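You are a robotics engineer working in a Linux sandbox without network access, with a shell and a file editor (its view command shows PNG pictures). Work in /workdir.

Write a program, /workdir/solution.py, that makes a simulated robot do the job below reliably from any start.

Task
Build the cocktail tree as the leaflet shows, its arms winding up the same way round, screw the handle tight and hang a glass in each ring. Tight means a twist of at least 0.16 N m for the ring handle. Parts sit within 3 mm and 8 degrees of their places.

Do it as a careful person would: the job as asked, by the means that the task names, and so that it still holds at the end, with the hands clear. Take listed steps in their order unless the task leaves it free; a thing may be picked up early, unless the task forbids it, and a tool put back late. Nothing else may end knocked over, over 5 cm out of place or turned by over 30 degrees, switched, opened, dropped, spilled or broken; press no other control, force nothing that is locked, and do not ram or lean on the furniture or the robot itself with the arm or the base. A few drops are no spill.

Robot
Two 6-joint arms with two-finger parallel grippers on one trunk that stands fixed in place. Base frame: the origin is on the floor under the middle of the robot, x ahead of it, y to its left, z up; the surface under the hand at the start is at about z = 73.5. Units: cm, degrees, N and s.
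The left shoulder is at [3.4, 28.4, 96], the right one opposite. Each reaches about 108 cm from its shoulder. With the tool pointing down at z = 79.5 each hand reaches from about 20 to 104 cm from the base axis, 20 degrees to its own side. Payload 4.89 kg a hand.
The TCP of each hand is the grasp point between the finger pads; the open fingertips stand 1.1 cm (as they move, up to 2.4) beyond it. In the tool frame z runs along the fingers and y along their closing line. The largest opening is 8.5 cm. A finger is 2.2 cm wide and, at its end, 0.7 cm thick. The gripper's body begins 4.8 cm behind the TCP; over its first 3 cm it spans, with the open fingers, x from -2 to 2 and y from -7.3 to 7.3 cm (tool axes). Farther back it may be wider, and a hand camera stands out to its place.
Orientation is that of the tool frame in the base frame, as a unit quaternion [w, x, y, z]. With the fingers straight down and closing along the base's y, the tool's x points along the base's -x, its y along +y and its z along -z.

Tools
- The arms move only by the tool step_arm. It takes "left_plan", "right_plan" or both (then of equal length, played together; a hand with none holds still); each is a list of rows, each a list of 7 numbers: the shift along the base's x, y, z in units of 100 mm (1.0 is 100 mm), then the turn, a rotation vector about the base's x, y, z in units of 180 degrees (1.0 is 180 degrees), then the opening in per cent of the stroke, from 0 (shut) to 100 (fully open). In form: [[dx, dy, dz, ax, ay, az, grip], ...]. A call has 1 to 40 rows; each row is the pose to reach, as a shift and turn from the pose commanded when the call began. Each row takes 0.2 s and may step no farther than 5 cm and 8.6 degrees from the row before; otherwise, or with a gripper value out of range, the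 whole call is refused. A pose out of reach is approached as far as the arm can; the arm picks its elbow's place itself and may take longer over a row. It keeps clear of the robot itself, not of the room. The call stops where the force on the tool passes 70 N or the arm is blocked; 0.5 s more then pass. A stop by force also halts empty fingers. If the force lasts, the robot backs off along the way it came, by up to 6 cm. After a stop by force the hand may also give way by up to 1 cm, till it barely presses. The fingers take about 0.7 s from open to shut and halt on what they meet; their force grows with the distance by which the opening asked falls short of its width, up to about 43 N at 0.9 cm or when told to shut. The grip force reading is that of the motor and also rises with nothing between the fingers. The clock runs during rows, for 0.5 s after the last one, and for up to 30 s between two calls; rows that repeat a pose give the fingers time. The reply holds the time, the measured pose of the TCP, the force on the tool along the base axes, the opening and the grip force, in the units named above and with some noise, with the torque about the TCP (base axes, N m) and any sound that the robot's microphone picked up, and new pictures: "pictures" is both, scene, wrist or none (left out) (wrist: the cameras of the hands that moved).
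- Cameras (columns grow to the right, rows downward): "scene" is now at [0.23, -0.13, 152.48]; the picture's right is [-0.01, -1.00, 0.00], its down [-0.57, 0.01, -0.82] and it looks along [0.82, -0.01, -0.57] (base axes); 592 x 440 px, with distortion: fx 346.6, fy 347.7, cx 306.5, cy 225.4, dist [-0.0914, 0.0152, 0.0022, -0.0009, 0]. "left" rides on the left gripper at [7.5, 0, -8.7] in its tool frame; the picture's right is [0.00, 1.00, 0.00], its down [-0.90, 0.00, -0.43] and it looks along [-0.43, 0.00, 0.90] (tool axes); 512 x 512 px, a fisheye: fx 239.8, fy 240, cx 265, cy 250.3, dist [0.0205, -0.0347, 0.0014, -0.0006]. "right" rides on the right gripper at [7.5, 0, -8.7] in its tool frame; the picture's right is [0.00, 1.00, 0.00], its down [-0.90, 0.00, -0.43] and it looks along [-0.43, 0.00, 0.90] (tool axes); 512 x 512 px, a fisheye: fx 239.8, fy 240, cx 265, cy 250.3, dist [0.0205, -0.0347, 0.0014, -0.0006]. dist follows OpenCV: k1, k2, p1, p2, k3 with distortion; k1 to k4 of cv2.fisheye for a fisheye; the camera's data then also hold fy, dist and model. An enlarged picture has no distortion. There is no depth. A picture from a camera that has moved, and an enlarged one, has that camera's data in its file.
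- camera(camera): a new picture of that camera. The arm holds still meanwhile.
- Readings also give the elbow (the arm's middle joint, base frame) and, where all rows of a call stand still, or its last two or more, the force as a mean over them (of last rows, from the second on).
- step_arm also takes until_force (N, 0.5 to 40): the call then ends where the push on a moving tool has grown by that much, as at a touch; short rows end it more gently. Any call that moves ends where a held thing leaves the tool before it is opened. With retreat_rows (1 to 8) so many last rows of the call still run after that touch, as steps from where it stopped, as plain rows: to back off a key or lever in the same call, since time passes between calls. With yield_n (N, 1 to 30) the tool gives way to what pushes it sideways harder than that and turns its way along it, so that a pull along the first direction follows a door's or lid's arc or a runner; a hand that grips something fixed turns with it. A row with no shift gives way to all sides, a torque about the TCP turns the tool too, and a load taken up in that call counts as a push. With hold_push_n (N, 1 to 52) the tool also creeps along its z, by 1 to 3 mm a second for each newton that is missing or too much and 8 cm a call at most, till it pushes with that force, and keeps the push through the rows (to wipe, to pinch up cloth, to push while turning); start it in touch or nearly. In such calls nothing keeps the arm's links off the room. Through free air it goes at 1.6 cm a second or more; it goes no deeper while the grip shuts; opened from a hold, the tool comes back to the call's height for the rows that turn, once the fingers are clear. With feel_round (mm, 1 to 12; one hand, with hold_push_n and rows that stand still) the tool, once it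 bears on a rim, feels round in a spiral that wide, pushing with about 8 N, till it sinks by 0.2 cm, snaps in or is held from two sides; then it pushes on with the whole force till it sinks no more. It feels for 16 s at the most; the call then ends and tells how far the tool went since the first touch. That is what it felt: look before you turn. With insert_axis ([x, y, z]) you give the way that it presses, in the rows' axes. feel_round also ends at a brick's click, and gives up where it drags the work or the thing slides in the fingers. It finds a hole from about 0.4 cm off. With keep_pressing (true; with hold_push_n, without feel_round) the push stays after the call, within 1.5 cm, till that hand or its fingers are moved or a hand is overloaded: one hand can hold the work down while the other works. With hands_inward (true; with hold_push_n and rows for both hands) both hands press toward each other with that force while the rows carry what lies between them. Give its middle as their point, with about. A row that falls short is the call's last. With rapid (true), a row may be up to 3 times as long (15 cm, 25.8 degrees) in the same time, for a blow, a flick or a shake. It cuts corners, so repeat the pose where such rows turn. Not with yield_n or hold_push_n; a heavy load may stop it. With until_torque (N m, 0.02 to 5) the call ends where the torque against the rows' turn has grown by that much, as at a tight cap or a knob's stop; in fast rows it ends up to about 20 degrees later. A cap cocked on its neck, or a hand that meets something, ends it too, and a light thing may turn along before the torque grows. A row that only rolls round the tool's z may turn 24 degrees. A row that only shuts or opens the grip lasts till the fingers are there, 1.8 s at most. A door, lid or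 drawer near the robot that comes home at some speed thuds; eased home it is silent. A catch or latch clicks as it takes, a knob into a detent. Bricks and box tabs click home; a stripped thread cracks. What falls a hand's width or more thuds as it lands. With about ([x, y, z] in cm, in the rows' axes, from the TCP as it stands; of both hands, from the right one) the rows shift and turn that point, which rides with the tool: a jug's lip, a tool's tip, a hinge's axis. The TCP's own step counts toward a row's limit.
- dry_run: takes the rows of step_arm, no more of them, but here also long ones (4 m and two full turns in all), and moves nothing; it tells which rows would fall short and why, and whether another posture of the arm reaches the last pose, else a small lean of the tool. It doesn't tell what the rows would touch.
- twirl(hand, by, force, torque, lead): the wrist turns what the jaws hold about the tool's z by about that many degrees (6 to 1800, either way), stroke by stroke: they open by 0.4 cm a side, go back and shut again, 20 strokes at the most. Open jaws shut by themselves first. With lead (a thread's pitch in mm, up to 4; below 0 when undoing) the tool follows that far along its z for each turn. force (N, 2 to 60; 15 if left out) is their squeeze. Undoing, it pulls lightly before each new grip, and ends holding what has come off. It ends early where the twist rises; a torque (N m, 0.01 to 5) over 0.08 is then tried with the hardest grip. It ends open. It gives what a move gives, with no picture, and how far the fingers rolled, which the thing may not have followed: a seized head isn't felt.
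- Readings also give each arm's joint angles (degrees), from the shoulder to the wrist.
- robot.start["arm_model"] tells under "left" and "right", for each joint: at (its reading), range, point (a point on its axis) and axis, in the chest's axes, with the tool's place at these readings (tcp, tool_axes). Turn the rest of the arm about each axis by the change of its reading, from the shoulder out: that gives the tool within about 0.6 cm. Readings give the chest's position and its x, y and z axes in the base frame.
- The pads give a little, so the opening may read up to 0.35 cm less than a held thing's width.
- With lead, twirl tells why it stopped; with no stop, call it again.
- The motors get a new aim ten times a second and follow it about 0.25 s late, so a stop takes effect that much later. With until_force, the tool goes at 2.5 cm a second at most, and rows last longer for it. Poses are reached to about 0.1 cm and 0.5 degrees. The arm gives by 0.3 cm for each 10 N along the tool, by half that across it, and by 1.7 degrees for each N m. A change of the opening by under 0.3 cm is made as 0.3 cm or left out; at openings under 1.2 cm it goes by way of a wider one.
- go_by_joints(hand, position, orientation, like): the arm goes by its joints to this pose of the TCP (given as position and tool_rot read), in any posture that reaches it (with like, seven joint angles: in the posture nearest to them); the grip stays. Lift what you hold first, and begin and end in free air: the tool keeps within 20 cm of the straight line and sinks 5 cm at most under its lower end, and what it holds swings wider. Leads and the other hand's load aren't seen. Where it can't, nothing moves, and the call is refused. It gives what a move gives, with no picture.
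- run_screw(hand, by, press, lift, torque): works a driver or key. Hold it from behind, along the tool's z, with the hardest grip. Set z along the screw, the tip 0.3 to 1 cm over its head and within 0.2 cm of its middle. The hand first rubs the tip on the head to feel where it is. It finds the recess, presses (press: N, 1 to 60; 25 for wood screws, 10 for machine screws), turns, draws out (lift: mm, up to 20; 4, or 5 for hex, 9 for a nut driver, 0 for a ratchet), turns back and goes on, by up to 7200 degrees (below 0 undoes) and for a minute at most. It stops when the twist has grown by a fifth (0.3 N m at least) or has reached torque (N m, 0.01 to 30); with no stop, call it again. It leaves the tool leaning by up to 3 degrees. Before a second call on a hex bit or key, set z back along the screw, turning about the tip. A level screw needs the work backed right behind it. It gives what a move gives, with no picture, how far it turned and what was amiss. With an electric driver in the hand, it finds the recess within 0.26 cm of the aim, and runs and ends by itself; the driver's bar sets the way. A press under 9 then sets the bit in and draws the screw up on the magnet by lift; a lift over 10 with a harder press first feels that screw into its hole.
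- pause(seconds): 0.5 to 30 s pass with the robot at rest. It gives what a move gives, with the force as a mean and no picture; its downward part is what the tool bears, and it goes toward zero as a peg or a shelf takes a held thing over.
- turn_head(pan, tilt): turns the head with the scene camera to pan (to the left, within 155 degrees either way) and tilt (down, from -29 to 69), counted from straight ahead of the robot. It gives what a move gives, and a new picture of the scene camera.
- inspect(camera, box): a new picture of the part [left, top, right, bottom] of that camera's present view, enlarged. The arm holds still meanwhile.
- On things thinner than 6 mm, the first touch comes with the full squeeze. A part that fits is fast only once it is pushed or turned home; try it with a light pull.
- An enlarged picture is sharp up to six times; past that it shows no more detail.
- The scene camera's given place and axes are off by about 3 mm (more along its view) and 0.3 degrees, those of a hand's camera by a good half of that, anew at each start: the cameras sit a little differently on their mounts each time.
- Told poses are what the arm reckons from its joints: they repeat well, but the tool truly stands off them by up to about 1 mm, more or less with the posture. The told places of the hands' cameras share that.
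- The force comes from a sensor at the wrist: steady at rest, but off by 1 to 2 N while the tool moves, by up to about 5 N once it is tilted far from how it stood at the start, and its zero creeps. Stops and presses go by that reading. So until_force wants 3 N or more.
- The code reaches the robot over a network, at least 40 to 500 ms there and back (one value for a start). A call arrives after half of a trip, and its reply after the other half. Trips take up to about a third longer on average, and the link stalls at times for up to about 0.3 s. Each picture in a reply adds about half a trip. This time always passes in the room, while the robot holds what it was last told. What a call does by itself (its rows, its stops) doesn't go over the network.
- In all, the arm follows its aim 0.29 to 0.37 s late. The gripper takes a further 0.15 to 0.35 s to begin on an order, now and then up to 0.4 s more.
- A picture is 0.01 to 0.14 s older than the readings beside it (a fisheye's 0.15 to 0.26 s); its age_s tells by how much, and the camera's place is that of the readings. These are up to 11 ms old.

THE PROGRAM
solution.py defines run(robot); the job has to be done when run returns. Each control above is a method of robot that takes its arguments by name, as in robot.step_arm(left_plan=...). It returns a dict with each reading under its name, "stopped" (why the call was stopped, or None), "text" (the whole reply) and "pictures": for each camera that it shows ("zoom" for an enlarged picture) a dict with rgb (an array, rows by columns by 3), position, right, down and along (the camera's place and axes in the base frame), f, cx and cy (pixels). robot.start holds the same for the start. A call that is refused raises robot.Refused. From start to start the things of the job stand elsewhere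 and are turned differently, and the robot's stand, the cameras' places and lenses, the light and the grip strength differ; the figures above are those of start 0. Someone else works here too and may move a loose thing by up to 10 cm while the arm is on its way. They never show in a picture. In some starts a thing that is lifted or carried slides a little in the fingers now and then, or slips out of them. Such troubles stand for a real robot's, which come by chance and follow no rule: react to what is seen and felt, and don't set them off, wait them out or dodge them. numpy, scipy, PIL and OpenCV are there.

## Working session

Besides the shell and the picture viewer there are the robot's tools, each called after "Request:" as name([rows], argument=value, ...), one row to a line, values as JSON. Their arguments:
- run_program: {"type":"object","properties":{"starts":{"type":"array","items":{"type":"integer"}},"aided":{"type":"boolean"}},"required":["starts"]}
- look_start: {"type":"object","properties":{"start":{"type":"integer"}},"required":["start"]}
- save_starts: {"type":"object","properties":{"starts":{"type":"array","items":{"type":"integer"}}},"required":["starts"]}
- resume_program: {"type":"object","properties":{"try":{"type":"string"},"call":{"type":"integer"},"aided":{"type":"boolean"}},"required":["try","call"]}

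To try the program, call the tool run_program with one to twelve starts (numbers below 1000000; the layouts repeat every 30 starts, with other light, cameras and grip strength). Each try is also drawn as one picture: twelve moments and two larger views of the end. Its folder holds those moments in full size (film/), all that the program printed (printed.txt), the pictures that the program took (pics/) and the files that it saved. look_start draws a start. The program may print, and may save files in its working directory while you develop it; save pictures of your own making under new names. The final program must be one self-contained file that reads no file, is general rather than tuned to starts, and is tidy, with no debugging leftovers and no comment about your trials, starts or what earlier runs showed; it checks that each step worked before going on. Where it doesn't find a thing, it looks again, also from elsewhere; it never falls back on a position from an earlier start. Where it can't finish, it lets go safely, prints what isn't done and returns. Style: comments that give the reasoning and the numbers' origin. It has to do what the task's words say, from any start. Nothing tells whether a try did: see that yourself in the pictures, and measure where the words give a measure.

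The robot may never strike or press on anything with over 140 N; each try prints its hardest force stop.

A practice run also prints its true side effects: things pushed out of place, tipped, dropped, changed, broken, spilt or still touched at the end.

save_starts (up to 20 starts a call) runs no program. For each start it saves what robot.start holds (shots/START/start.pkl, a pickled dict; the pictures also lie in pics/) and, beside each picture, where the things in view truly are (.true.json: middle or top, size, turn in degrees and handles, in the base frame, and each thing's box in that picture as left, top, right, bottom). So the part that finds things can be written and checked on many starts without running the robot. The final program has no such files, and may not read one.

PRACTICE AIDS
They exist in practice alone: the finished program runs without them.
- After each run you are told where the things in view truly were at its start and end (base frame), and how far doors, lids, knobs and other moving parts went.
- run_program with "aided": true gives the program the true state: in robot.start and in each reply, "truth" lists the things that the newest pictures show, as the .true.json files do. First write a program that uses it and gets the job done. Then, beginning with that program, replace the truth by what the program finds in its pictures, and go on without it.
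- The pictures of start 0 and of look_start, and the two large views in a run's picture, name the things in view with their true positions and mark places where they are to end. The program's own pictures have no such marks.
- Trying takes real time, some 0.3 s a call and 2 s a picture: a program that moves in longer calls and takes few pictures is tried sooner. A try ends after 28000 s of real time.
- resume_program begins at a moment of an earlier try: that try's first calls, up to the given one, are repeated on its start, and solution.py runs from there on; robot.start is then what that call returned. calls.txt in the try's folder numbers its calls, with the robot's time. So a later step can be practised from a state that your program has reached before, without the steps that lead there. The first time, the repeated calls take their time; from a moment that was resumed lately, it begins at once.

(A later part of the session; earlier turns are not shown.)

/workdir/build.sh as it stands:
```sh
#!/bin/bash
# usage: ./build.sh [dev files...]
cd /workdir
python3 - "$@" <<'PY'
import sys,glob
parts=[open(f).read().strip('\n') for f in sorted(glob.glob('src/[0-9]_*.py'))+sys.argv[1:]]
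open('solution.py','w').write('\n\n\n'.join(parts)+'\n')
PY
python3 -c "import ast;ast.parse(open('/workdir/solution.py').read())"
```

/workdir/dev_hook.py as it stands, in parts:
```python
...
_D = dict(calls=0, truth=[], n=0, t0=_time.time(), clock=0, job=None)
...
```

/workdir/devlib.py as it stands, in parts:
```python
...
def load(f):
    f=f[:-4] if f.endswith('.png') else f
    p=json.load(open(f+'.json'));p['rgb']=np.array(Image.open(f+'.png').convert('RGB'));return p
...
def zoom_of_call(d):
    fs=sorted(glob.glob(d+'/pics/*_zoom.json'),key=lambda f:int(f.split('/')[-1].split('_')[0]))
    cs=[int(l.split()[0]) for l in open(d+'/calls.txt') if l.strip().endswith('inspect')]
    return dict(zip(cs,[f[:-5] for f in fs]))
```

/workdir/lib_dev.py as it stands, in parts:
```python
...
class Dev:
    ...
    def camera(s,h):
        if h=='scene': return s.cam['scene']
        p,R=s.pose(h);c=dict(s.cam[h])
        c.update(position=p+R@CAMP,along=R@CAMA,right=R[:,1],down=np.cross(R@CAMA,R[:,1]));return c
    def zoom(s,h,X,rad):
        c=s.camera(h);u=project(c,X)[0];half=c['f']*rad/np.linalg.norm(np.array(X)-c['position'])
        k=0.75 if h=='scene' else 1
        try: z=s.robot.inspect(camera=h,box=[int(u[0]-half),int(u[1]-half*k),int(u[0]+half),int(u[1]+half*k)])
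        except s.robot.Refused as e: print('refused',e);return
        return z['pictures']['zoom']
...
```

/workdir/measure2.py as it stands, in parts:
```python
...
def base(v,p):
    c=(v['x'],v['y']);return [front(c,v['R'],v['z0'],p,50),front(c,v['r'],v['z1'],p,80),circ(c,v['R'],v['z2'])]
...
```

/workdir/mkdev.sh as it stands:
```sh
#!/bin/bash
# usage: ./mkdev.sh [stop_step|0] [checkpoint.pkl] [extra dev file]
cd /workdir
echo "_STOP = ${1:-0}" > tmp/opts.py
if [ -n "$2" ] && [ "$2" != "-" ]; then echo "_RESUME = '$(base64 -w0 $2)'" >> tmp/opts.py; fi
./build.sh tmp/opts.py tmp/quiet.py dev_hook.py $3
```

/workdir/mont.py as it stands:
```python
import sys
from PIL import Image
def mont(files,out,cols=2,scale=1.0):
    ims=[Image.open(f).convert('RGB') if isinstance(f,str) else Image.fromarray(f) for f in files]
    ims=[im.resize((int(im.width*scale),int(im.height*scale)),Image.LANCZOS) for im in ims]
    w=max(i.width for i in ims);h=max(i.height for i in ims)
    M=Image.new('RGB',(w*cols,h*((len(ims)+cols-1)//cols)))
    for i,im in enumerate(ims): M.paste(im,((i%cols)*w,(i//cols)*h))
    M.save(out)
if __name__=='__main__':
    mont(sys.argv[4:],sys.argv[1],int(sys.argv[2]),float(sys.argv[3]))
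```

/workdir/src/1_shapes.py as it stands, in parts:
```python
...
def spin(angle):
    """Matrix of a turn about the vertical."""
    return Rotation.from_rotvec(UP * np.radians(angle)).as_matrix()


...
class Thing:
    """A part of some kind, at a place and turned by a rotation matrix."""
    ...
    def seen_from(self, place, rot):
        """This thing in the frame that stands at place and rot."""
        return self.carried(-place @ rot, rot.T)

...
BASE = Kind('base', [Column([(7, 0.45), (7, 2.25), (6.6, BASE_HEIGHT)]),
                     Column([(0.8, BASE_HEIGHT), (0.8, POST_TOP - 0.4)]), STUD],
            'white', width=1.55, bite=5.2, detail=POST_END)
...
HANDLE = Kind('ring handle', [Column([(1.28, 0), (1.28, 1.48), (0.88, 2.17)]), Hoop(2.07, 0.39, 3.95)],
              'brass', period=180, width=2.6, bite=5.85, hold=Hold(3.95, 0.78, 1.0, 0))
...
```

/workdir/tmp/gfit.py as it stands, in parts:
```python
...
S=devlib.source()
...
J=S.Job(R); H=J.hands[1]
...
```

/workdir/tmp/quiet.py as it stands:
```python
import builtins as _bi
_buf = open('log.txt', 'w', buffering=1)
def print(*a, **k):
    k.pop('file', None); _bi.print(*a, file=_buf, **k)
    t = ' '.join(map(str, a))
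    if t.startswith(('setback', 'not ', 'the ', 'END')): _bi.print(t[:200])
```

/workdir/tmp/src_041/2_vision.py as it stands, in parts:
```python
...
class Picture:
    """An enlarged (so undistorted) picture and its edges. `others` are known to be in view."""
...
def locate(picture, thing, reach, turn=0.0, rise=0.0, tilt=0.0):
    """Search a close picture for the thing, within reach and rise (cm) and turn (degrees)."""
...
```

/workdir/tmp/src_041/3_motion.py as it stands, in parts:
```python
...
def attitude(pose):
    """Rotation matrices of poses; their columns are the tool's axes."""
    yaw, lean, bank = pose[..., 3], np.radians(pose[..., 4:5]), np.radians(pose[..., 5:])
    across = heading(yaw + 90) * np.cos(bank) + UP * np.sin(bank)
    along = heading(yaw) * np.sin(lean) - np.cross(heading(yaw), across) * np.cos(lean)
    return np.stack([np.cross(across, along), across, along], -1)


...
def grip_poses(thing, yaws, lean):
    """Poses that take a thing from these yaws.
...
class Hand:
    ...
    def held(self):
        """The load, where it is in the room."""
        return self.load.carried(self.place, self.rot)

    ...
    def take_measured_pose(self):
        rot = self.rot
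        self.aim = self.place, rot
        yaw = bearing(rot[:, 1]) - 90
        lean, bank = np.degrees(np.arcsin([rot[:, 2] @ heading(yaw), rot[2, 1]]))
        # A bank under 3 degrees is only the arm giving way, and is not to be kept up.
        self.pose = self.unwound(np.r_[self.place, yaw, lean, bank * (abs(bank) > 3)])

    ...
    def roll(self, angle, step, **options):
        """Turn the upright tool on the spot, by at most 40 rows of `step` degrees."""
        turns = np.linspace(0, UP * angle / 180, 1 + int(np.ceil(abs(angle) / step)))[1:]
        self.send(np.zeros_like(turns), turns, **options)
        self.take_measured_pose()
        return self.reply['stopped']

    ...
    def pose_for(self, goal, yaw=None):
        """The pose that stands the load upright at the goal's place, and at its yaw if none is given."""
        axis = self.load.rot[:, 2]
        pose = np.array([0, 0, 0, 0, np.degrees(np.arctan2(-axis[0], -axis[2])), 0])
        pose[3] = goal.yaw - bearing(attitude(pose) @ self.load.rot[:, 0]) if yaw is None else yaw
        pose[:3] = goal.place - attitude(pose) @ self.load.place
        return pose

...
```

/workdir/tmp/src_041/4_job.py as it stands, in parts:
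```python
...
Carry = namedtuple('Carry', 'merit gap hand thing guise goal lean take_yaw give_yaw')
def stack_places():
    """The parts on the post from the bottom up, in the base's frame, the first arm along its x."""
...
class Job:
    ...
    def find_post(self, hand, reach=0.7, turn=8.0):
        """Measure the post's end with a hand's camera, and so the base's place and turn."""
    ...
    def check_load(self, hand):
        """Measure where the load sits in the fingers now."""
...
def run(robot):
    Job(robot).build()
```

```bash
cd /workdir && ls runs/041_start77/pics | sed -n 100,110p; python3 - <<'EOF'
import devlib,subprocess,glob
Z=devlib.zoom_of_call('runs/041_start77')
f=[[g for g in glob.glob(Z[c]+'.*') if not g.endswith('json')][0] for c in (243,248,249,255,256,276,291,306)]
subprocess.run(['python3','mont.py','tmp/m77.png','4','0.75',*f])
EOF
```

```text
151_zoom.png
157_zoom.json
157_zoom.png
158_zoom.json
158_zoom.png
165_zoom.json
165_zoom.png
166_zoom.json
166_zoom.png
167_zoom.json
167_zoom.png
```

View /workdir/tmp/m77.png

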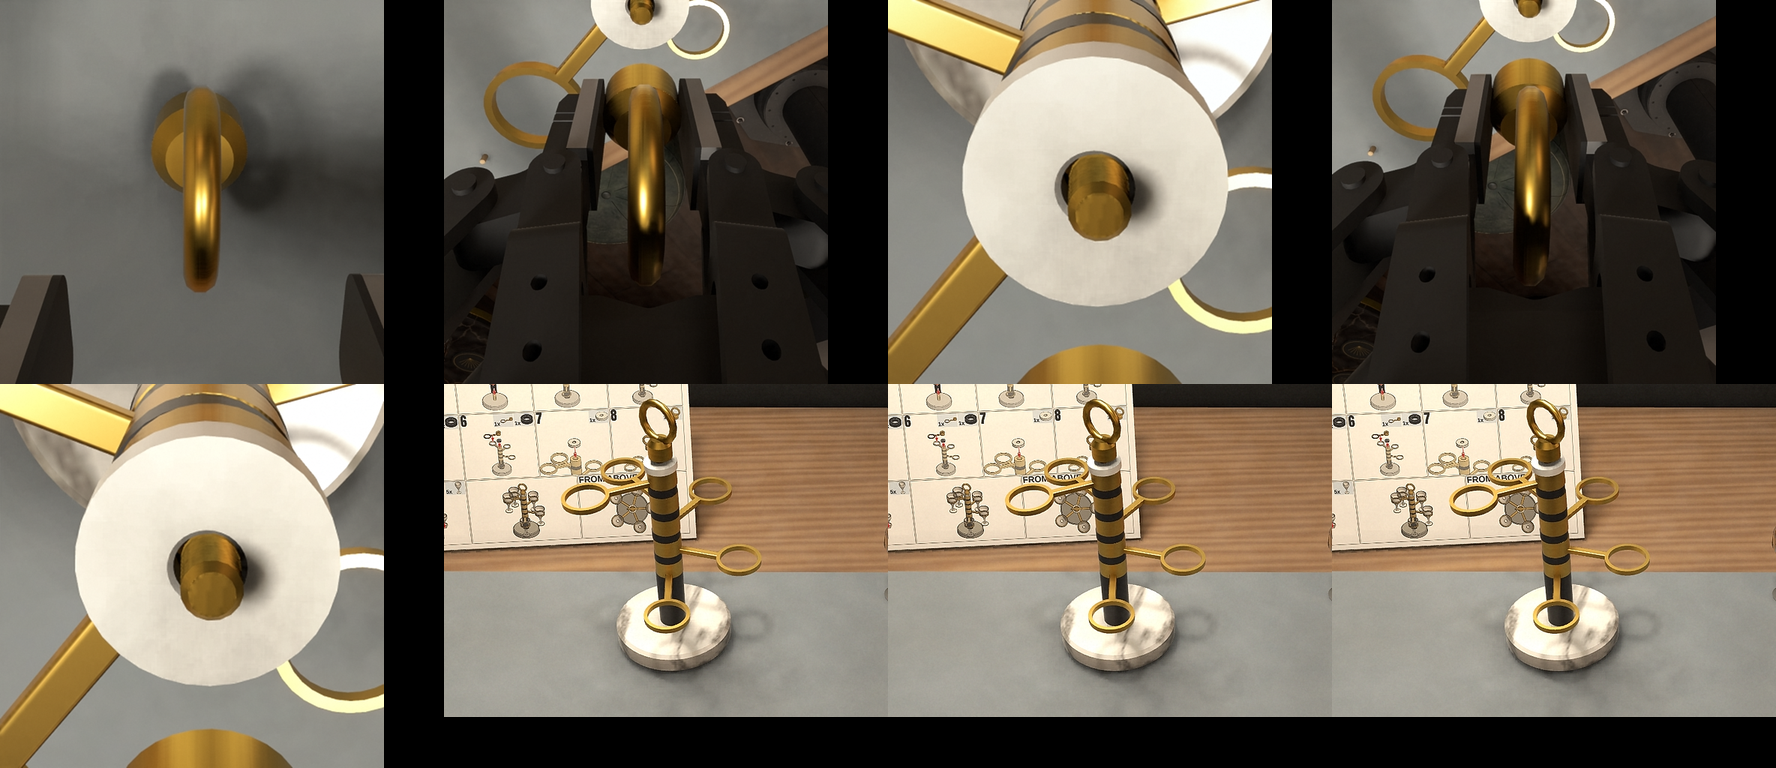

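```bash
cd /workdir && cat > solution.py <<'EOF'
import numpy as np
def run(robot):
    print(robot.start['text'][:900])
    r = robot.camera(camera='left')
    robot.inspect(camera='left', box=[165, 230, 365, 430])
    robot.inspect(camera='scene', box=[225, 90, 305, 150])
    robot.camera(camera='right')
EOF
python3 - <<'EOF'
import sys; sys.path.insert(0,'/workdir')
import devlib,json,numpy as np
np.set_printoptions(precision=2,suppress=True)
Z=devlib.zoom_of_call('runs/041_start77')
for c in (243,248,249,255,256):
    s=devlib.load(Z[c]); print(c,np.array(s['position']))
EOF
grep -A32 'STEP 16' runs/038_start67/log.txt | cut -c1-200
```

```text
243 [69.86 36.17 94.34]
248 [ 87.22   7.99 112.58]
249 [ 87.22   7.98 112.58]
255 [ 87.21   8.1  112.46]
256 [ 87.2    8.1  112.46]
STEP 16 start_handle   [call 238, clock 538, real 598]
  c239 r [ 48.   -55.99 103.99   0.     0.     0.  ] n23  e[-0.03  0.01 -0.04] F[ 0.5 -0.1  0.5] T[0.02 0.08 0.  ] w5.84/0 
  c242 STOCK 5.0s kept 6 (min 0.59) new: 
      TAKE left ring handle [69.51 43.74 74.32] -> ring handle [83.44 10.74 99.27] lean 0 bank 0 yaw 91->426 gap 2.0
  c243 l [69.51 43.74 85.59 91.45  0.    0.  ] n17  e[ 0.01 -0.05 -0.02] F[-0.6  0.4 -0.1] T[-0.09 -0.07  0.02] w4.84/0 
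  c244 SEE ring handle [69.7  43.52 74.32] yaw 90.4 tilt 0.0 score 0.70 moved [ 0.2  -0.22  0.  ] -1.1 truth-err 
  c245 l [69.7  43.52 77.24 90.36  0.    0.  ] n13 {'until_force': 4.0} e[ 0.02 -0.02  0.01] F[ 0.5 -0.6  1.1] T[0.05 0.07 0.01] w4.84/0 
  c246 l [69.7  43.52 77.24 90.36  0.    0.  ] n2  e[ 0.02 -0.03  0.02] F[ 0.4 -0.1  1.1] T[-0.03  0.04  0.02] w2.60/33 
  c247 l [69.7  43.52 85.59 90.36  0.    0.  ] n11  e[-0.05 -0.01  0.02] F[ 0.2 -0.3 -1.1] T[0.02 0.04 0.  ] w2.60/32 
  c248 l [ 81.03  12.29 103.86 147.24  -0.08   0.  ] n22  e[ 0.   -0.05 -0.03] F[ 0.4  0.4 -0.6] T[-0.1   0.09  0.02] w2.60/32 
  c249 SEE ring handle [ 81.    12.26 101.07] yaw 147.2 tilt 0.6 score 0.88 moved [ 0.   -0.    0.18] -0.0 truth-err 
      LOAD ring handle shift [-0.   -0.01 -0.16] turn [-0.    0.   -0.14] held [ 81.    12.27 101.05] err 
  c250 SEE post [83.45 10.91 74.32] yaw 180.0 tilt 0.0 score 0.61 moved [0.   0.17 0.  ] -0.0 truth-err 
  c251 l [ 83.46  10.88 103.7  147.24  -0.08   0.  ] n4  e[-0.01 -0.03 -0.06] F[-1.1  0.4 -0.6] T[-0.08 -0.14  0.02] w2.60/33 
  c252 l [ 83.46  10.88 102.25 147.24  -0.08   0.  ] n2 {'until_force': 5} e[ 0.07 -0.07  1.04] F[ 0.4 -1.8 -1.2] T[0.07 0.04 0.02] w2.60/33 stopped in row 2 (left hand): FORCE;  on the row's line, as
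  c253 l [ 83.46  10.88 102.25 147.24  -0.08   0.  ] n2 {'until_force': 5} e[ 0.07 -0.05  0.58] F[ 2.3 -1.5 -0.8] T[-0.14 -0.09 -0.02] w2.60/33 stopped in row 2 (left hand): FORCE;  on the row's line,
  c254 l [ 83.53  10.83 102.63 147.59  -0.36   0.  ] n1  e[-0.04  0.04  0.21] F[ 2.1 -2.5  1.4] T[-0.08 -0.1   0.  ] w2.60/33 
  c255 SCREW -135 -> [ 83.45  10.92 102.81  12.86  -0.04  -0.  ] F[ 2.3 -3.1  1.1] T[0.08 0.02 0.06] 
  c256 SCREW -135 -> [  83.44   10.82  102.74 -122.61   -0.05    0.  ] F[ 0.7 -4.   1.7] T[-0.05  0.01  0.05] 
  c257 l [  83.44   10.82  103.09 -122.61   -0.05    0.  ] n1  e[ 0.03  0.02 -0.35] F[-0.5 -2.5 -6.8] T[-0.09 -0.04  0.02] w2.60/33 
  c258 l [  83.44   10.82  102.89 -122.61   -0.05    0.  ] n1  e[ 0.08  0.04 -0.12] F[ -0.9  -0.8 -10.6] T[-0.2   0.03  0.  ] w2.60/32 
  c259 l [  83.44   10.82  102.89 -122.61   -0.05    0.  ] n2  e[-0.06  0.11  0.41] F[ 0.6 -0.4  0.7] T[0.03 0.11 0.02] w6.84/0 
STEP 17 tighten_handle   [call 259, clock 586, real 715]
  c260 r [ 48.   -55.99 103.99   0.     0.     0.  ] n2  e[-0.02  0.04 -0.03] F[ 0.5 -0.5  0.9] T[0.05 0.08 0.01] w0.00/25 
  c261 r [ 85.37   4.99  81.32 -72.   -52.     0.  ] n26  e[-0.01 -0.01 -0.07] F[-0.2 -1.5  2.1] T[ 0.   -0.03 -0.09] w0.00/24 
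  c262 r [ 85.37   4.99  78.82 -72.   -52.     0.  ] n4 {'until_force': 4.0} e[0.02 0.06 0.48] F[ 0.1 -1.7  3.3] T[-0.13 -0.03 -0.04] w0.00/24 stopped in row 4 (right hand): FORCE;  on the row's line,
  c263 r [ 85.39   5.05  78.95 -71.88 -52.03  -0.  ] n1  e[-0.01 -0.01  0.35] F[-2.3 -2.  10.2] T[ 0.03  0.05 -0.1 ] w0.00/24 
  c265 l [ 83.45  10.91 102.91  57.39   0.     0.  ] n26  e[-0.02  0.03  0.04] F[ 0.   0.  -0.2] T[-0.02  0.01  0.02] w6.88/0 
  c266 l [ 83.45  10.91 102.91  57.39   0.     0.  ] n2  e[ 0.04 -0.08 -0.01] F[ 5.1 -1.2  0.4] T[-0.18  0.07  0.03] w2.60/33 
  c267 SCREW -180 -> [  83.37   10.66  102.83 -122.77    0.26   -0.  ] F[-0.3 -4.2  0.1] T[-0.08  0.08  0.05] 
  c268 l [  83.37   10.66  102.83 -122.77    0.26   -0.  ] n2  e[0.06 0.22 0.06] F[ 0.3 -0.2  0.4] T[0.02 0.05 0.01] w6.84/0 
  c270 l [ 83.45  10.91 102.84  57.23   0.     0.  ] n26  e[ 0.03 -0.02  0.  ] F[-0.1  0.4  0.2] T[-0.08  0.    0.01] w6.84/0 
  c271 l [ 83.45  10.91 102.84  57.23   0.     0.  ] n2  e[ 0.05 -0.06  0.02] F[ 3.8 -1.8  0.2] T[-0.04  0.    0.02] w2.60/33 
```

Request:
resume_program(try="041_start77", call=271)

```text
start 77: the program ran to its end; ended at 599 s after 4 calls; force stops 0; side effects: tree foot is still touched; tree handle is still touched; picture: runs/042_start77/film.png
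truly, at the start (base frame, cm): long sleeve middle [90.3, -4.5, 78.1], turned -90.0 degrees; ring arm middle [90.8, 27.2, 75.4], turned 90.0 degrees; cordial glass middle [90.8, -18.0, 79.4], turned -90.0 degrees; short spacer middle [82.8, -4.0, 74.9], turned -90.0 degrees; ring arm middle [81.8, 27.2, 75.4], turned 90.0 degrees; cordial glass middle [90.8, -28.0, 79.4], turned -90.0 degrees; short spacer middle [75.8, -4.0, 74.9], turned -90.0 degrees; ring arm middle [72.8, 27.2, 75.4], turned 90.0 degrees; cordial glass middle [81.3, -18.5, 79.4], turned -90.0 degrees; short spacer middle [75.8, -10.5, 74.9], turned -90.0 degrees; ring arm middle [87.8, 42.2, 75.4], turned 90.0 degrees; cordial glass middle [81.3, -28.5, 79.4], turned -90.0 degrees; short spacer middle [82.8, -10.5, 74.9], turned -90.0 degrees; ring arm middle [78.8, 42.2, 75.4], turned 90.0 degrees; cordial glass middle [72.3, -23.0, 79.4], turned -90.0 degrees; top collar middle [90.3, -11.0, 74.8], turned -90.0 degrees
truly, at the end (base frame, cm): long sleeve middle [83.4, 10.8, 80.8], turned -77.0 degrees; ring arm middle [87.3, 8.1, 91.5], turned -33.0 degrees; cordial glass middle [90.8, -18.0, 79.4], turned -90.0 degrees; short spacer middle [83.3, 10.8, 87.0], turned -79.0 degrees; ring arm middle [78.6, 10.6, 85.5], turned -178.0 degrees; cordial glass middle [90.8, -28.0, 79.4], turned -90.0 degrees; short spacer middle [83.3, 10.8, 90.0], turned -75.0 degrees; ring arm middle [81.7, 15.2, 97.4], turned 111.0 degrees; cordial glass middle [81.3, -18.5, 79.4], turned -90.0 degrees; short spacer middle [83.3, 10.7, 93.0], turned -86.0 degrees; ring arm middle [82.1, 6.2, 88.5], turned -106.0 degrees; cordial glass middle [81.3, -28.5, 79.4], turned -90.0 degrees; short spacer middle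 [83.4, 10.8, 96.1], turned -75.0 degrees; ring arm middle [87.0, 13.7, 94.5], turned 39.0 degrees; cordial glass middle [72.3, -23.0, 79.4], turned -90.0 degrees; top collar middle [83.3, 10.8, 99.0], turned 27.0 degrees
clock: 598.3
left_position: [83.3, 10.66, 104.59]
left_tool_rot: [0.003, -0.473, 0.881, -0.001]
left_wrist_force: [1.0, 0.2, 13.7]
left_wrist_torque: [0.09, 0.07, -0.53]
left_width: 0.87
left_grasp_force: 25.4
left_joint angles: [12.8, 52.3, 0.0, 27.8, 80.4, 90.1, 69.2]
left_elbow: [38.6, 33.91, 121.98]
right_position: [85.21, 4.7, 79.39]
right_tool_rot: [-0.355, 0.528, 0.727, 0.259]
right_wrist_force: [-3.7, 1.0, 4.6]
right_wrist_torque: [0.15, -0.29, -0.33]
right_width: 0.0
right_grasp_force: 16.1
right_joint angles: [9.9, 75.7, 0.0, 30.0, 95.6, 38.5, 77.1]
right_elbow: [46.4, -34.2, 106.5]
left joints allow a turn about the tool's z of: [240.0, -100.0]
chest position: [-0.03, -0.01, 96.0]
chest axes: [[1.0, 0.0, 0.0005], [0.0, 1.0, 0.0], [-0.0005, 0.0, 1.0]]
head pan, tilt: [0.1, 42.1]
```

```bash
cd /workdir && cat > tmp/h77.py <<'EOF'
import sys; sys.path.insert(0,'/workdir/tmp')
from gfit import *
Z=devlib.zoom_of_call('runs/041_start77'); Hh=J.hands[0]
def setup(c,w):
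    shot=devlib.load(Z[c])
    rot=np.array([shot[a] for a in('right','down','along')]).T@Hh.camera_axes; place=np.array(shot['position'])-rot@Hh.camera_place
    Hh.reply={'left_position':place,'left_tool_rot':np.roll(Rotation.from_matrix(rot).as_quat(),1),'left_width':w}
    Hh.look=lambda point,radius,others=():S.Picture(shot,np.zeros(3),others)
    return place,rot
t=S.Thing(S.HANDLE,[70,43,74.35]); p=S.grip_poses(t,0.,0); Hh.load=t.seen_from(p[:3],S.attitude(p)); print('nominal',Hh.load.place)
for c in (248,255):
    place,rot=setup(c,2.6); J.check_load(Hh); print(c,place,'load',Hh.load.place,'held',Hh.held.place,'tilt',Hh.held.tilt,Hh.held.rot[:,2], 'lean',np.degrees(np.arccos(-rot[2,2])))
    place,rot=setup(c+1,2.6); J.base=S.Thing(S.BASE,[83.3,10.8,74.35],S.spin(182)); J.built=S.stack_places(); J.find_post(Hh); print('   post',J.base.place)
    print('   pose_for',Hh.pose_for(S.Thing(S.HANDLE,J.base.place+S.UP*(S.STACK_TOP+0.7)),147.))
EOF
python3 tmp/h77.py; ls runs/042_start77/pics | tail -9; python3 mont.py tmp/m77.png 4 0.8 $(ls runs/042_start77/pics/*.png | tail -4)
```

```text
nominal [0.   0.   2.92]
248 [ 81.06  12.13 103.85] load [0.11 0.25 2.7 ] held [ 81.03  11.87 101.15] tilt 0.38353063596817855 [-0.01 -0.    1.  ] lean nan
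   post [83.36 10.39 74.35]
   pose_for [ 83.4   10.67 102.7  147.     0.01   0.  ]
255 [ 80.98  12.24 103.78] load [0.21 0.24 2.67] held [ 81.02  11.93 101.11] tilt 4.013405811751911 [-0.06  0.04  1.  ] lean nan
   post [83.36 10.4  74.35]
   pose_for [ 83.48  10.6  102.68 147.     4.26   0.  ]
313_left.json
313_left.png
314_zoom.json
314_zoom.png
315_zoom.json
315_zoom.png
316_right.json
316_right.png/workdir/tmp/h77.py:12: RuntimeWarning: invalid value encountered in arccos
  place,rot=setup(c,2.6); J.check_load(Hh); print(c,place,'load',Hh.load.place,'held',Hh.held.place,'tilt',Hh.held.tilt,Hh.held.rot[:,2], 'lean',np.degrees(np.arccos(-rot[2,2])))
```

View /workdir/tmp/m77.png

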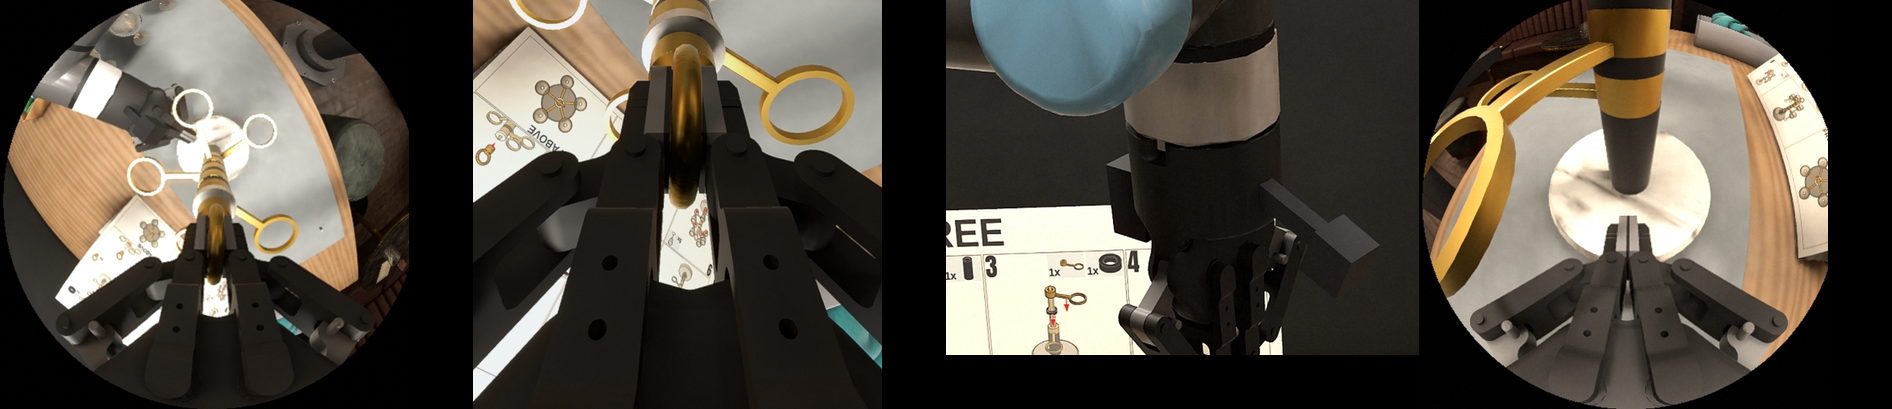

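```bash
cd /workdir && cat > tmp/x9.py <<'EOF'
_init3 = Job.__init__
def _init4(self, robot):
    _init3(self, robot)
    for h in self.hands: h.take_measured_pose()
    L = self.hands[0]; L.opening = 0.0; L.mount_error = np.array([-0.11, -0.24, 0.05]); self.hands[1].mount_error = np.zeros(3)
    self.base = Thing(BASE, [83.4, 10.7, self.mat], spin(182))
    t = Thing(HANDLE, [70, 43, 74.35]); p = grip_poses(t, 0., 0); L.load = t.seen_from(p[:3], attitude(p)); L.load.place[2] = 2.75
    src = [t for t in self.loose if t.kind is HANDLE][0]; self.loose.remove(src); L.source = src, 90.
    _D['calls'] = 254
    f0 = self.fetch
    def f(*a, **k):
        self.fetch = f0
        return Carry(0, 0, L, *[None] * 6)
    self.fetch = f
Job.__init__ = _init4
EOF
./mkdev.sh 17 runs/038_start67/ck_238.pkl tmp/x9.py
```

```text
(no output)
```

Request:
resume_program(try="041_start77", call=254)

```text
start 77: the program ran to its end; ended at 582 s after 12 calls; force stops 0; side effects: none; picture: runs/043_start77/film.png
truly, at the start (base frame, cm): long sleeve middle [90.3, -4.5, 78.1], turned -90.0 degrees; ring arm middle [90.8, 27.2, 75.4], turned 90.0 degrees; cordial glass middle [90.8, -18.0, 79.4], turned -90.0 degrees; short spacer middle [82.8, -4.0, 74.9], turned -90.0 degrees; ring arm middle [81.8, 27.2, 75.4], turned 90.0 degrees; cordial glass middle [90.8, -28.0, 79.4], turned -90.0 degrees; short spacer middle [75.8, -4.0, 74.9], turned -90.0 degrees; ring arm middle [72.8, 27.2, 75.4], turned 90.0 degrees; cordial glass middle [81.3, -18.5, 79.4], turned -90.0 degrees; short spacer middle [75.8, -10.5, 74.9], turned -90.0 degrees; ring arm middle [87.8, 42.2, 75.4], turned 90.0 degrees; cordial glass middle [81.3, -28.5, 79.4], turned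 -90.0 degrees; short spacer middle [82.8, -10.5, 74.9], turned -90.0 degrees; ring arm middle [78.8, 42.2, 75.4], turned 90.0 degrees; cordial glass middle [72.3, -23.0, 79.4], turned -90.0 degrees; top collar middle [90.3, -11.0, 74.8], turned -90.0 degrees
truly, at the end (base frame, cm): long sleeve middle [83.5, 10.7, 80.8], turned -80.0 degrees; ring arm middle [87.3, 7.8, 91.5], turned -36.0 degrees; cordial glass middle [90.8, -18.0, 79.4], turned -90.0 degrees; short spacer middle [83.4, 10.6, 87.0], turned -82.0 degrees; ring arm middle [78.7, 10.7, 85.5], turned 180.0 degrees; cordial glass middle [90.8, -28.0, 79.4], turned -90.0 degrees; short spacer middle [83.4, 10.7, 90.0], turned -78.0 degrees; ring arm middle [82.0, 15.1, 97.4], turned 108.0 degrees; cordial glass middle [81.3, -18.5, 79.4], turned -90.0 degrees; short spacer middle [83.4, 10.6, 93.0], turned -88.0 degrees; ring arm middle [81.9, 6.1, 88.5], turned -109.0 degrees; cordial glass middle [81.3, -28.5, 79.4], turned -90.0 degrees; short spacer middle [83.5, 10.6, 96.0], turned -78.0 degrees; ring arm middle [87.3, 13.3, 94.5], turned 36.0 degrees; cordial glass middle [72.3, -23.0, 79.4], turned -90.0 degrees; top collar middle [83.4, 10.7, 99.0], turned 25.0 degrees
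Traceback (most recent call last):
  File "solution.py", line 1861, in run
    try: _run(_Proxy(robot))
         ~~~~^^^^^^^^^^^^^^^
  File "solution.py", line 1717, in run
    Job(robot).build()
    ~~~~~~~~~~~~~~~~^^
  File "solution.py", line 1705, in build
    while steps and self.attempt(*steps[0][1:]):
                    ~~~~~~~~~~~~^^^^^^^^^^^^^^^
  File "solution.py", line 1839, in _attempt2
    if r: _checkpoint(self)
          ~~~~~~~~~~~^^^^^^
  File "solution.py", line 1830, in _checkpoint
    open('ck_%03d.pkl' % _D['calls'], 'wb').write(_pickle.dumps(st))
                                                  ~~~~~~~~~~~~~^^^^
_pickle.PicklingError: Can't pickle <class '<run_path>.Job'>: import of module '<run_path>' failed
END calls 266 clock 582 real 564
```

```bash
cd /workdir && cut -c1-220 runs/043_start77/log.txt | head -24
```

```text
STEP 16 start_handle   [call 254, clock 0, real 485]
  c255 l [ 80.96  12.27 103.67 147.22   0.     0.  ] n4  e[-0.01 -0.02 -0.01] F[ 0.3 -0.1 -1. ] T[0.01 0.03 0.01] w2.60/26 
  c256 SEE ring handle [ 81.05  12.16 100.94] yaw 145.8 tilt 4.4 score 0.82 moved [ 0.09 -0.08  0.03] -1.5 truth-err 
      LOAD ring handle shift [ 0.12  0.02 -0.03] turn [-0.09  3.97  1.54] held [ 81.05  12.16 100.94] err 
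  c257 SEE post [83.39 10.64 74.32] yaw -178.0 tilt 0.0 score 0.47 moved [-0.01 -0.06  0.  ] 0.0 truth-err 
  c258 l [ 83.47  10.61 103.64 147.22   3.97   0.  ] n4  e[-0.06 -0.03  0.06] F[-0.2  0.4 -1.2] T[-0.07 -0.05  0.02] w2.60/26 
  c259 l [ 83.47  10.61 102.19 147.22   3.97   0.  ] n2 {'until_force': 5} e[-0.05 -0.03  1.36] F[ 0.2  0.6 -1.2] T[-0.09  0.03  0.02] w2.60/26 stopped in row 2 (left hand): FORCE;  on the row's line, as far along as the
  c260 l [ 83.47  10.61 102.19 147.22   3.97   0.  ] n2 {'until_force': 5} e[ 0.09 -0.12  0.67] F[ 0.2 -2.6  0.2] T[-0.09 -0.08  0.04] w2.60/25 stopped in row 2 (left hand): FORCE;  on the row's line, as far along as the
  c261 l [ 83.56  10.49 102.66 147.45   4.14   0.  ] n1  e[-0.03  0.01  0.2 ] F[ 3.  -2.7  3.4] T[-0.07  0.05  0.05] w2.60/25 
  c262 SCREW -135 -> [ 83.37  10.54 102.83  12.53   4.04   0.  ] F[ 1.2 -2.9  2.3] T[0.08 0.08 0.05] 
  c263 SCREW -135 -> [  83.47   10.68  102.76 -122.71    4.06    0.  ] F[ 3.2 -1.9  1.5] T[-0.16  0.05  0.05] 
  c264 l [  83.47   10.68  103.11 -122.71    4.06    0.  ] n1  e[ 0.    0.   -0.34] F[ 1.8 -2.2 -5.6] T[-0.15 -0.08  0.02] w2.60/25 
  c265 l [  83.47   10.68  102.91 -122.71    4.06    0.  ] n1  e[ 0.04  0.03 -0.12] F[ 0.6 -1.7 -9.8] T[-0.16 -0.1   0.01] w2.60/26 
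  c266 l [  83.47   10.68  102.91 -122.71    4.06    0.  ] n2  e[-0.07  0.03  0.36] F[0.  0.6 0. ] T[-0.1  -0.02  0.03] w6.79/0 
END calls 266 clock 582 real 564
```

```bash
cd /workdir && cat > solution.py <<'EOF'
def run(robot):
    print('\n'.join(l for l in robot.start['text'].split('\n') if not l.startswith(('right', 'chest', 'head'))))
    robot.inspect(camera='left', box=[165, 230, 365, 430])
    robot.inspect(camera='scene', box=[235, 140, 315, 200])
EOF
```

```text
(no output)
```

Request:
resume_program(try="041_start77", call=263)

```text
start 77: the program ran to its end; ended at 578 s after 2 calls; force stops 0; side effects: tree handle is still touched; picture: runs/044_start77/film.png
truly, at the start (base frame, cm): long sleeve middle [90.3, -4.5, 78.1], turned -90.0 degrees; ring arm middle [90.8, 27.2, 75.4], turned 90.0 degrees; cordial glass middle [90.8, -18.0, 79.4], turned -90.0 degrees; short spacer middle [82.8, -4.0, 74.9], turned -90.0 degrees; ring arm middle [81.8, 27.2, 75.4], turned 90.0 degrees; cordial glass middle [90.8, -28.0, 79.4], turned -90.0 degrees; short spacer middle [75.8, -4.0, 74.9], turned -90.0 degrees; ring arm middle [72.8, 27.2, 75.4], turned 90.0 degrees; cordial glass middle [81.3, -18.5, 79.4], turned -90.0 degrees; short spacer middle [75.8, -10.5, 74.9], turned -90.0 degrees; ring arm middle [87.8, 42.2, 75.4], turned 90.0 degrees; cordial glass middle [81.3, -28.5, 79.4], turned -90.0 degrees; short spacer middle [82.8, -10.5, 74.9], turned -90.0 degrees; ring arm middle [78.8, 42.2, 75.4], turned 90.0 degrees; cordial glass middle [72.3, -23.0, 79.4], turned -90.0 degrees; top collar middle [90.3, -11.0, 74.8], turned -90.0 degrees
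truly, at the end (base frame, cm): long sleeve middle [83.5, 10.6, 80.8], turned -80.0 degrees; ring arm middle [87.3, 7.8, 91.5], turned -36.0 degrees; cordial glass middle [90.8, -18.0, 79.4], turned -90.0 degrees; short spacer middle [83.4, 10.6, 87.0], turned -82.0 degrees; ring arm middle [78.7, 10.6, 85.5], turned 180.0 degrees; cordial glass middle [90.8, -28.0, 79.4], turned -90.0 degrees; short spacer middle [83.5, 10.6, 90.0], turned -78.0 degrees; ring arm middle [82.0, 15.1, 97.4], turned 108.0 degrees; cordial glass middle [81.3, -18.5, 79.4], turned -90.0 degrees; short spacer middle [83.4, 10.6, 93.0], turned -88.0 degrees; ring arm middle [82.0, 6.1, 88.5], turned -109.0 degrees; cordial glass middle [81.3, -28.5, 79.4], turned -90.0 degrees; short spacer middle [83.5, 10.7, 96.1], turned -78.0 degrees; ring arm middle [87.3, 13.3, 94.5], turned 36.0 degrees; cordial glass middle [72.3, -23.0, 79.4], turned -90.0 degrees; top collar middle [83.4, 10.6, 99.0], turned 23.0 degrees
clock: 577.8
left_position: [83.41, 10.67, 103.61]
left_tool_rot: [0.016, 0.877, 0.478, -0.032]
left_wrist_force: [0.0, 0.4, -1.5]
left_wrist_torque: [-0.06, -0.01, 0.01]
left_width: 2.6
left_grasp_force: 25.5
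left_joint angles: [11.7, 53.6, 0.0, 26.3, 78.4, 86.2, -111.2]
left_elbow: [39.4, 34.41, 121.18]
left joints allow a turn about the tool's z of: [60.0, -280.0]
```

Request:
resume_program(try="041_start77", call=270)

```text
start 77: the program ran to its end; ended at 597 s after 2 calls; force stops 0; side effects: tree foot is still touched; picture: runs/045_start77/film.png
truly, at the start (base frame, cm): long sleeve middle [90.3, -4.5, 78.1], turned -90.0 degrees; ring arm middle [90.8, 27.2, 75.4], turned 90.0 degrees; cordial glass middle [90.8, -18.0, 79.4], turned -90.0 degrees; short spacer middle [82.8, -4.0, 74.9], turned -90.0 degrees; ring arm middle [81.8, 27.2, 75.4], turned 90.0 degrees; cordial glass middle [90.8, -28.0, 79.4], turned -90.0 degrees; short spacer middle [75.8, -4.0, 74.9], turned -90.0 degrees; ring arm middle [72.8, 27.2, 75.4], turned 90.0 degrees; cordial glass middle [81.3, -18.5, 79.4], turned -90.0 degrees; short spacer middle [75.8, -10.5, 74.9], turned -90.0 degrees; ring arm middle [87.8, 42.2, 75.4], turned 90.0 degrees; cordial glass middle [81.3, -28.5, 79.4], turned -90.0 degrees; short spacer middle [82.8, -10.5, 74.9], turned -90.0 degrees; ring arm middle [78.8, 42.2, 75.4], turned 90.0 degrees; cordial glass middle [72.3, -23.0, 79.4], turned -90.0 degrees; top collar middle [90.3, -11.0, 74.8], turned -90.0 degrees
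truly, at the end (base frame, cm): long sleeve middle [83.5, 10.6, 80.8], turned -79.0 degrees; ring arm middle [87.3, 7.8, 91.5], turned -36.0 degrees; cordial glass middle [90.8, -18.0, 79.4], turned -90.0 degrees; short spacer middle [83.5, 10.6, 87.0], turned -82.0 degrees; ring arm middle [78.8, 10.6, 85.5], turned 180.0 degrees; cordial glass middle [90.8, -28.0, 79.4], turned -90.0 degrees; short spacer middle [83.5, 10.6, 90.0], turned -78.0 degrees; ring arm middle [82.0, 15.1, 97.4], turned 108.0 degrees; cordial glass middle [81.3, -18.5, 79.4], turned -90.0 degrees; short spacer middle [83.4, 10.6, 93.0], turned -88.0 degrees; ring arm middle [82.0, 6.1, 88.5], turned -109.0 degrees; cordial glass middle [81.3, -28.5, 79.4], turned -90.0 degrees; short spacer middle [83.5, 10.7, 96.1], turned -78.0 degrees; ring arm middle [87.3, 13.3, 94.5], turned 36.0 degrees; cordial glass middle [72.3, -23.0, 79.4], turned -90.0 degrees; top collar middle [83.4, 10.6, 99.0], turned 23.0 degrees
clock: 596.5
left_position: [83.29, 10.65, 103.83]
left_tool_rot: [0.0, -0.48, 0.877, -0.001]
left_wrist_force: [0.3, 0.2, -0.4]
left_wrist_torque: [-0.04, 0.02, 0.03]
left_width: 6.88
left_grasp_force: 0.1
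left_joint angles: [12.8, 52.1, 0.0, 29.2, 81.4, 89.9, 70.1]
left_elbow: [38.6, 33.91, 122.08]
left joints allow a turn about the tool's z of: [240.0, -100.0]
```

```bash
cd /workdir && cat > tmp/h77b.py <<'EOF'
import sys; sys.path.insert(0,'/workdir/tmp')
from gfit import *
Hh=J.hands[0]; ims=[]
for d,w in(('runs/044_start77',2.6),('runs/045_start77',6.88)):
    f=sorted(glob.glob(d+'/pics/*zoom.png'))[-2:]; ims+=f
    shot=devlib.load(f[0][:-4])
    rot=np.array([shot[a] for a in('right','down','along')]).T@Hh.camera_axes; place=np.array(shot['position'])-rot@Hh.camera_place
    Hh.reply={'left_position':place,'left_tool_rot':np.roll(Rotation.from_matrix(rot).as_quat(),1),'left_width':w}
    pic=S.Picture(shot,rot@np.array([-0.11,-0.24,0.05]),[Hh])
    t=S.locate(pic,S.Thing(S.HANDLE,[83.45,10.65,100.4],S.spin(57)),0.6,20,0.9,3)
    print(d,place,t.place,t.yaw,t.tilt,t.score,'in hand',t.seen_from(place,rot).place)
import subprocess; subprocess.run(['python3','mont.py','tmp/m77.png','4','0.8',*ims])
EOF
python3 tmp/h77b.py
```

```text
runs/044_start77 [ 83.38  10.76 103.56] [ 83.37  10.75 100.88] 53.57509293832907 0.6561799296035775 0.7727272727272727 in hand [0.17 0.01 2.67]
runs/045_start77 [ 83.25  10.54 103.81] [ 83.35  10.35 100.13] 48.937487339340066 0.10474622887935231 0.852017937219731 in hand [ 0.1  -0.19  3.68]
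```

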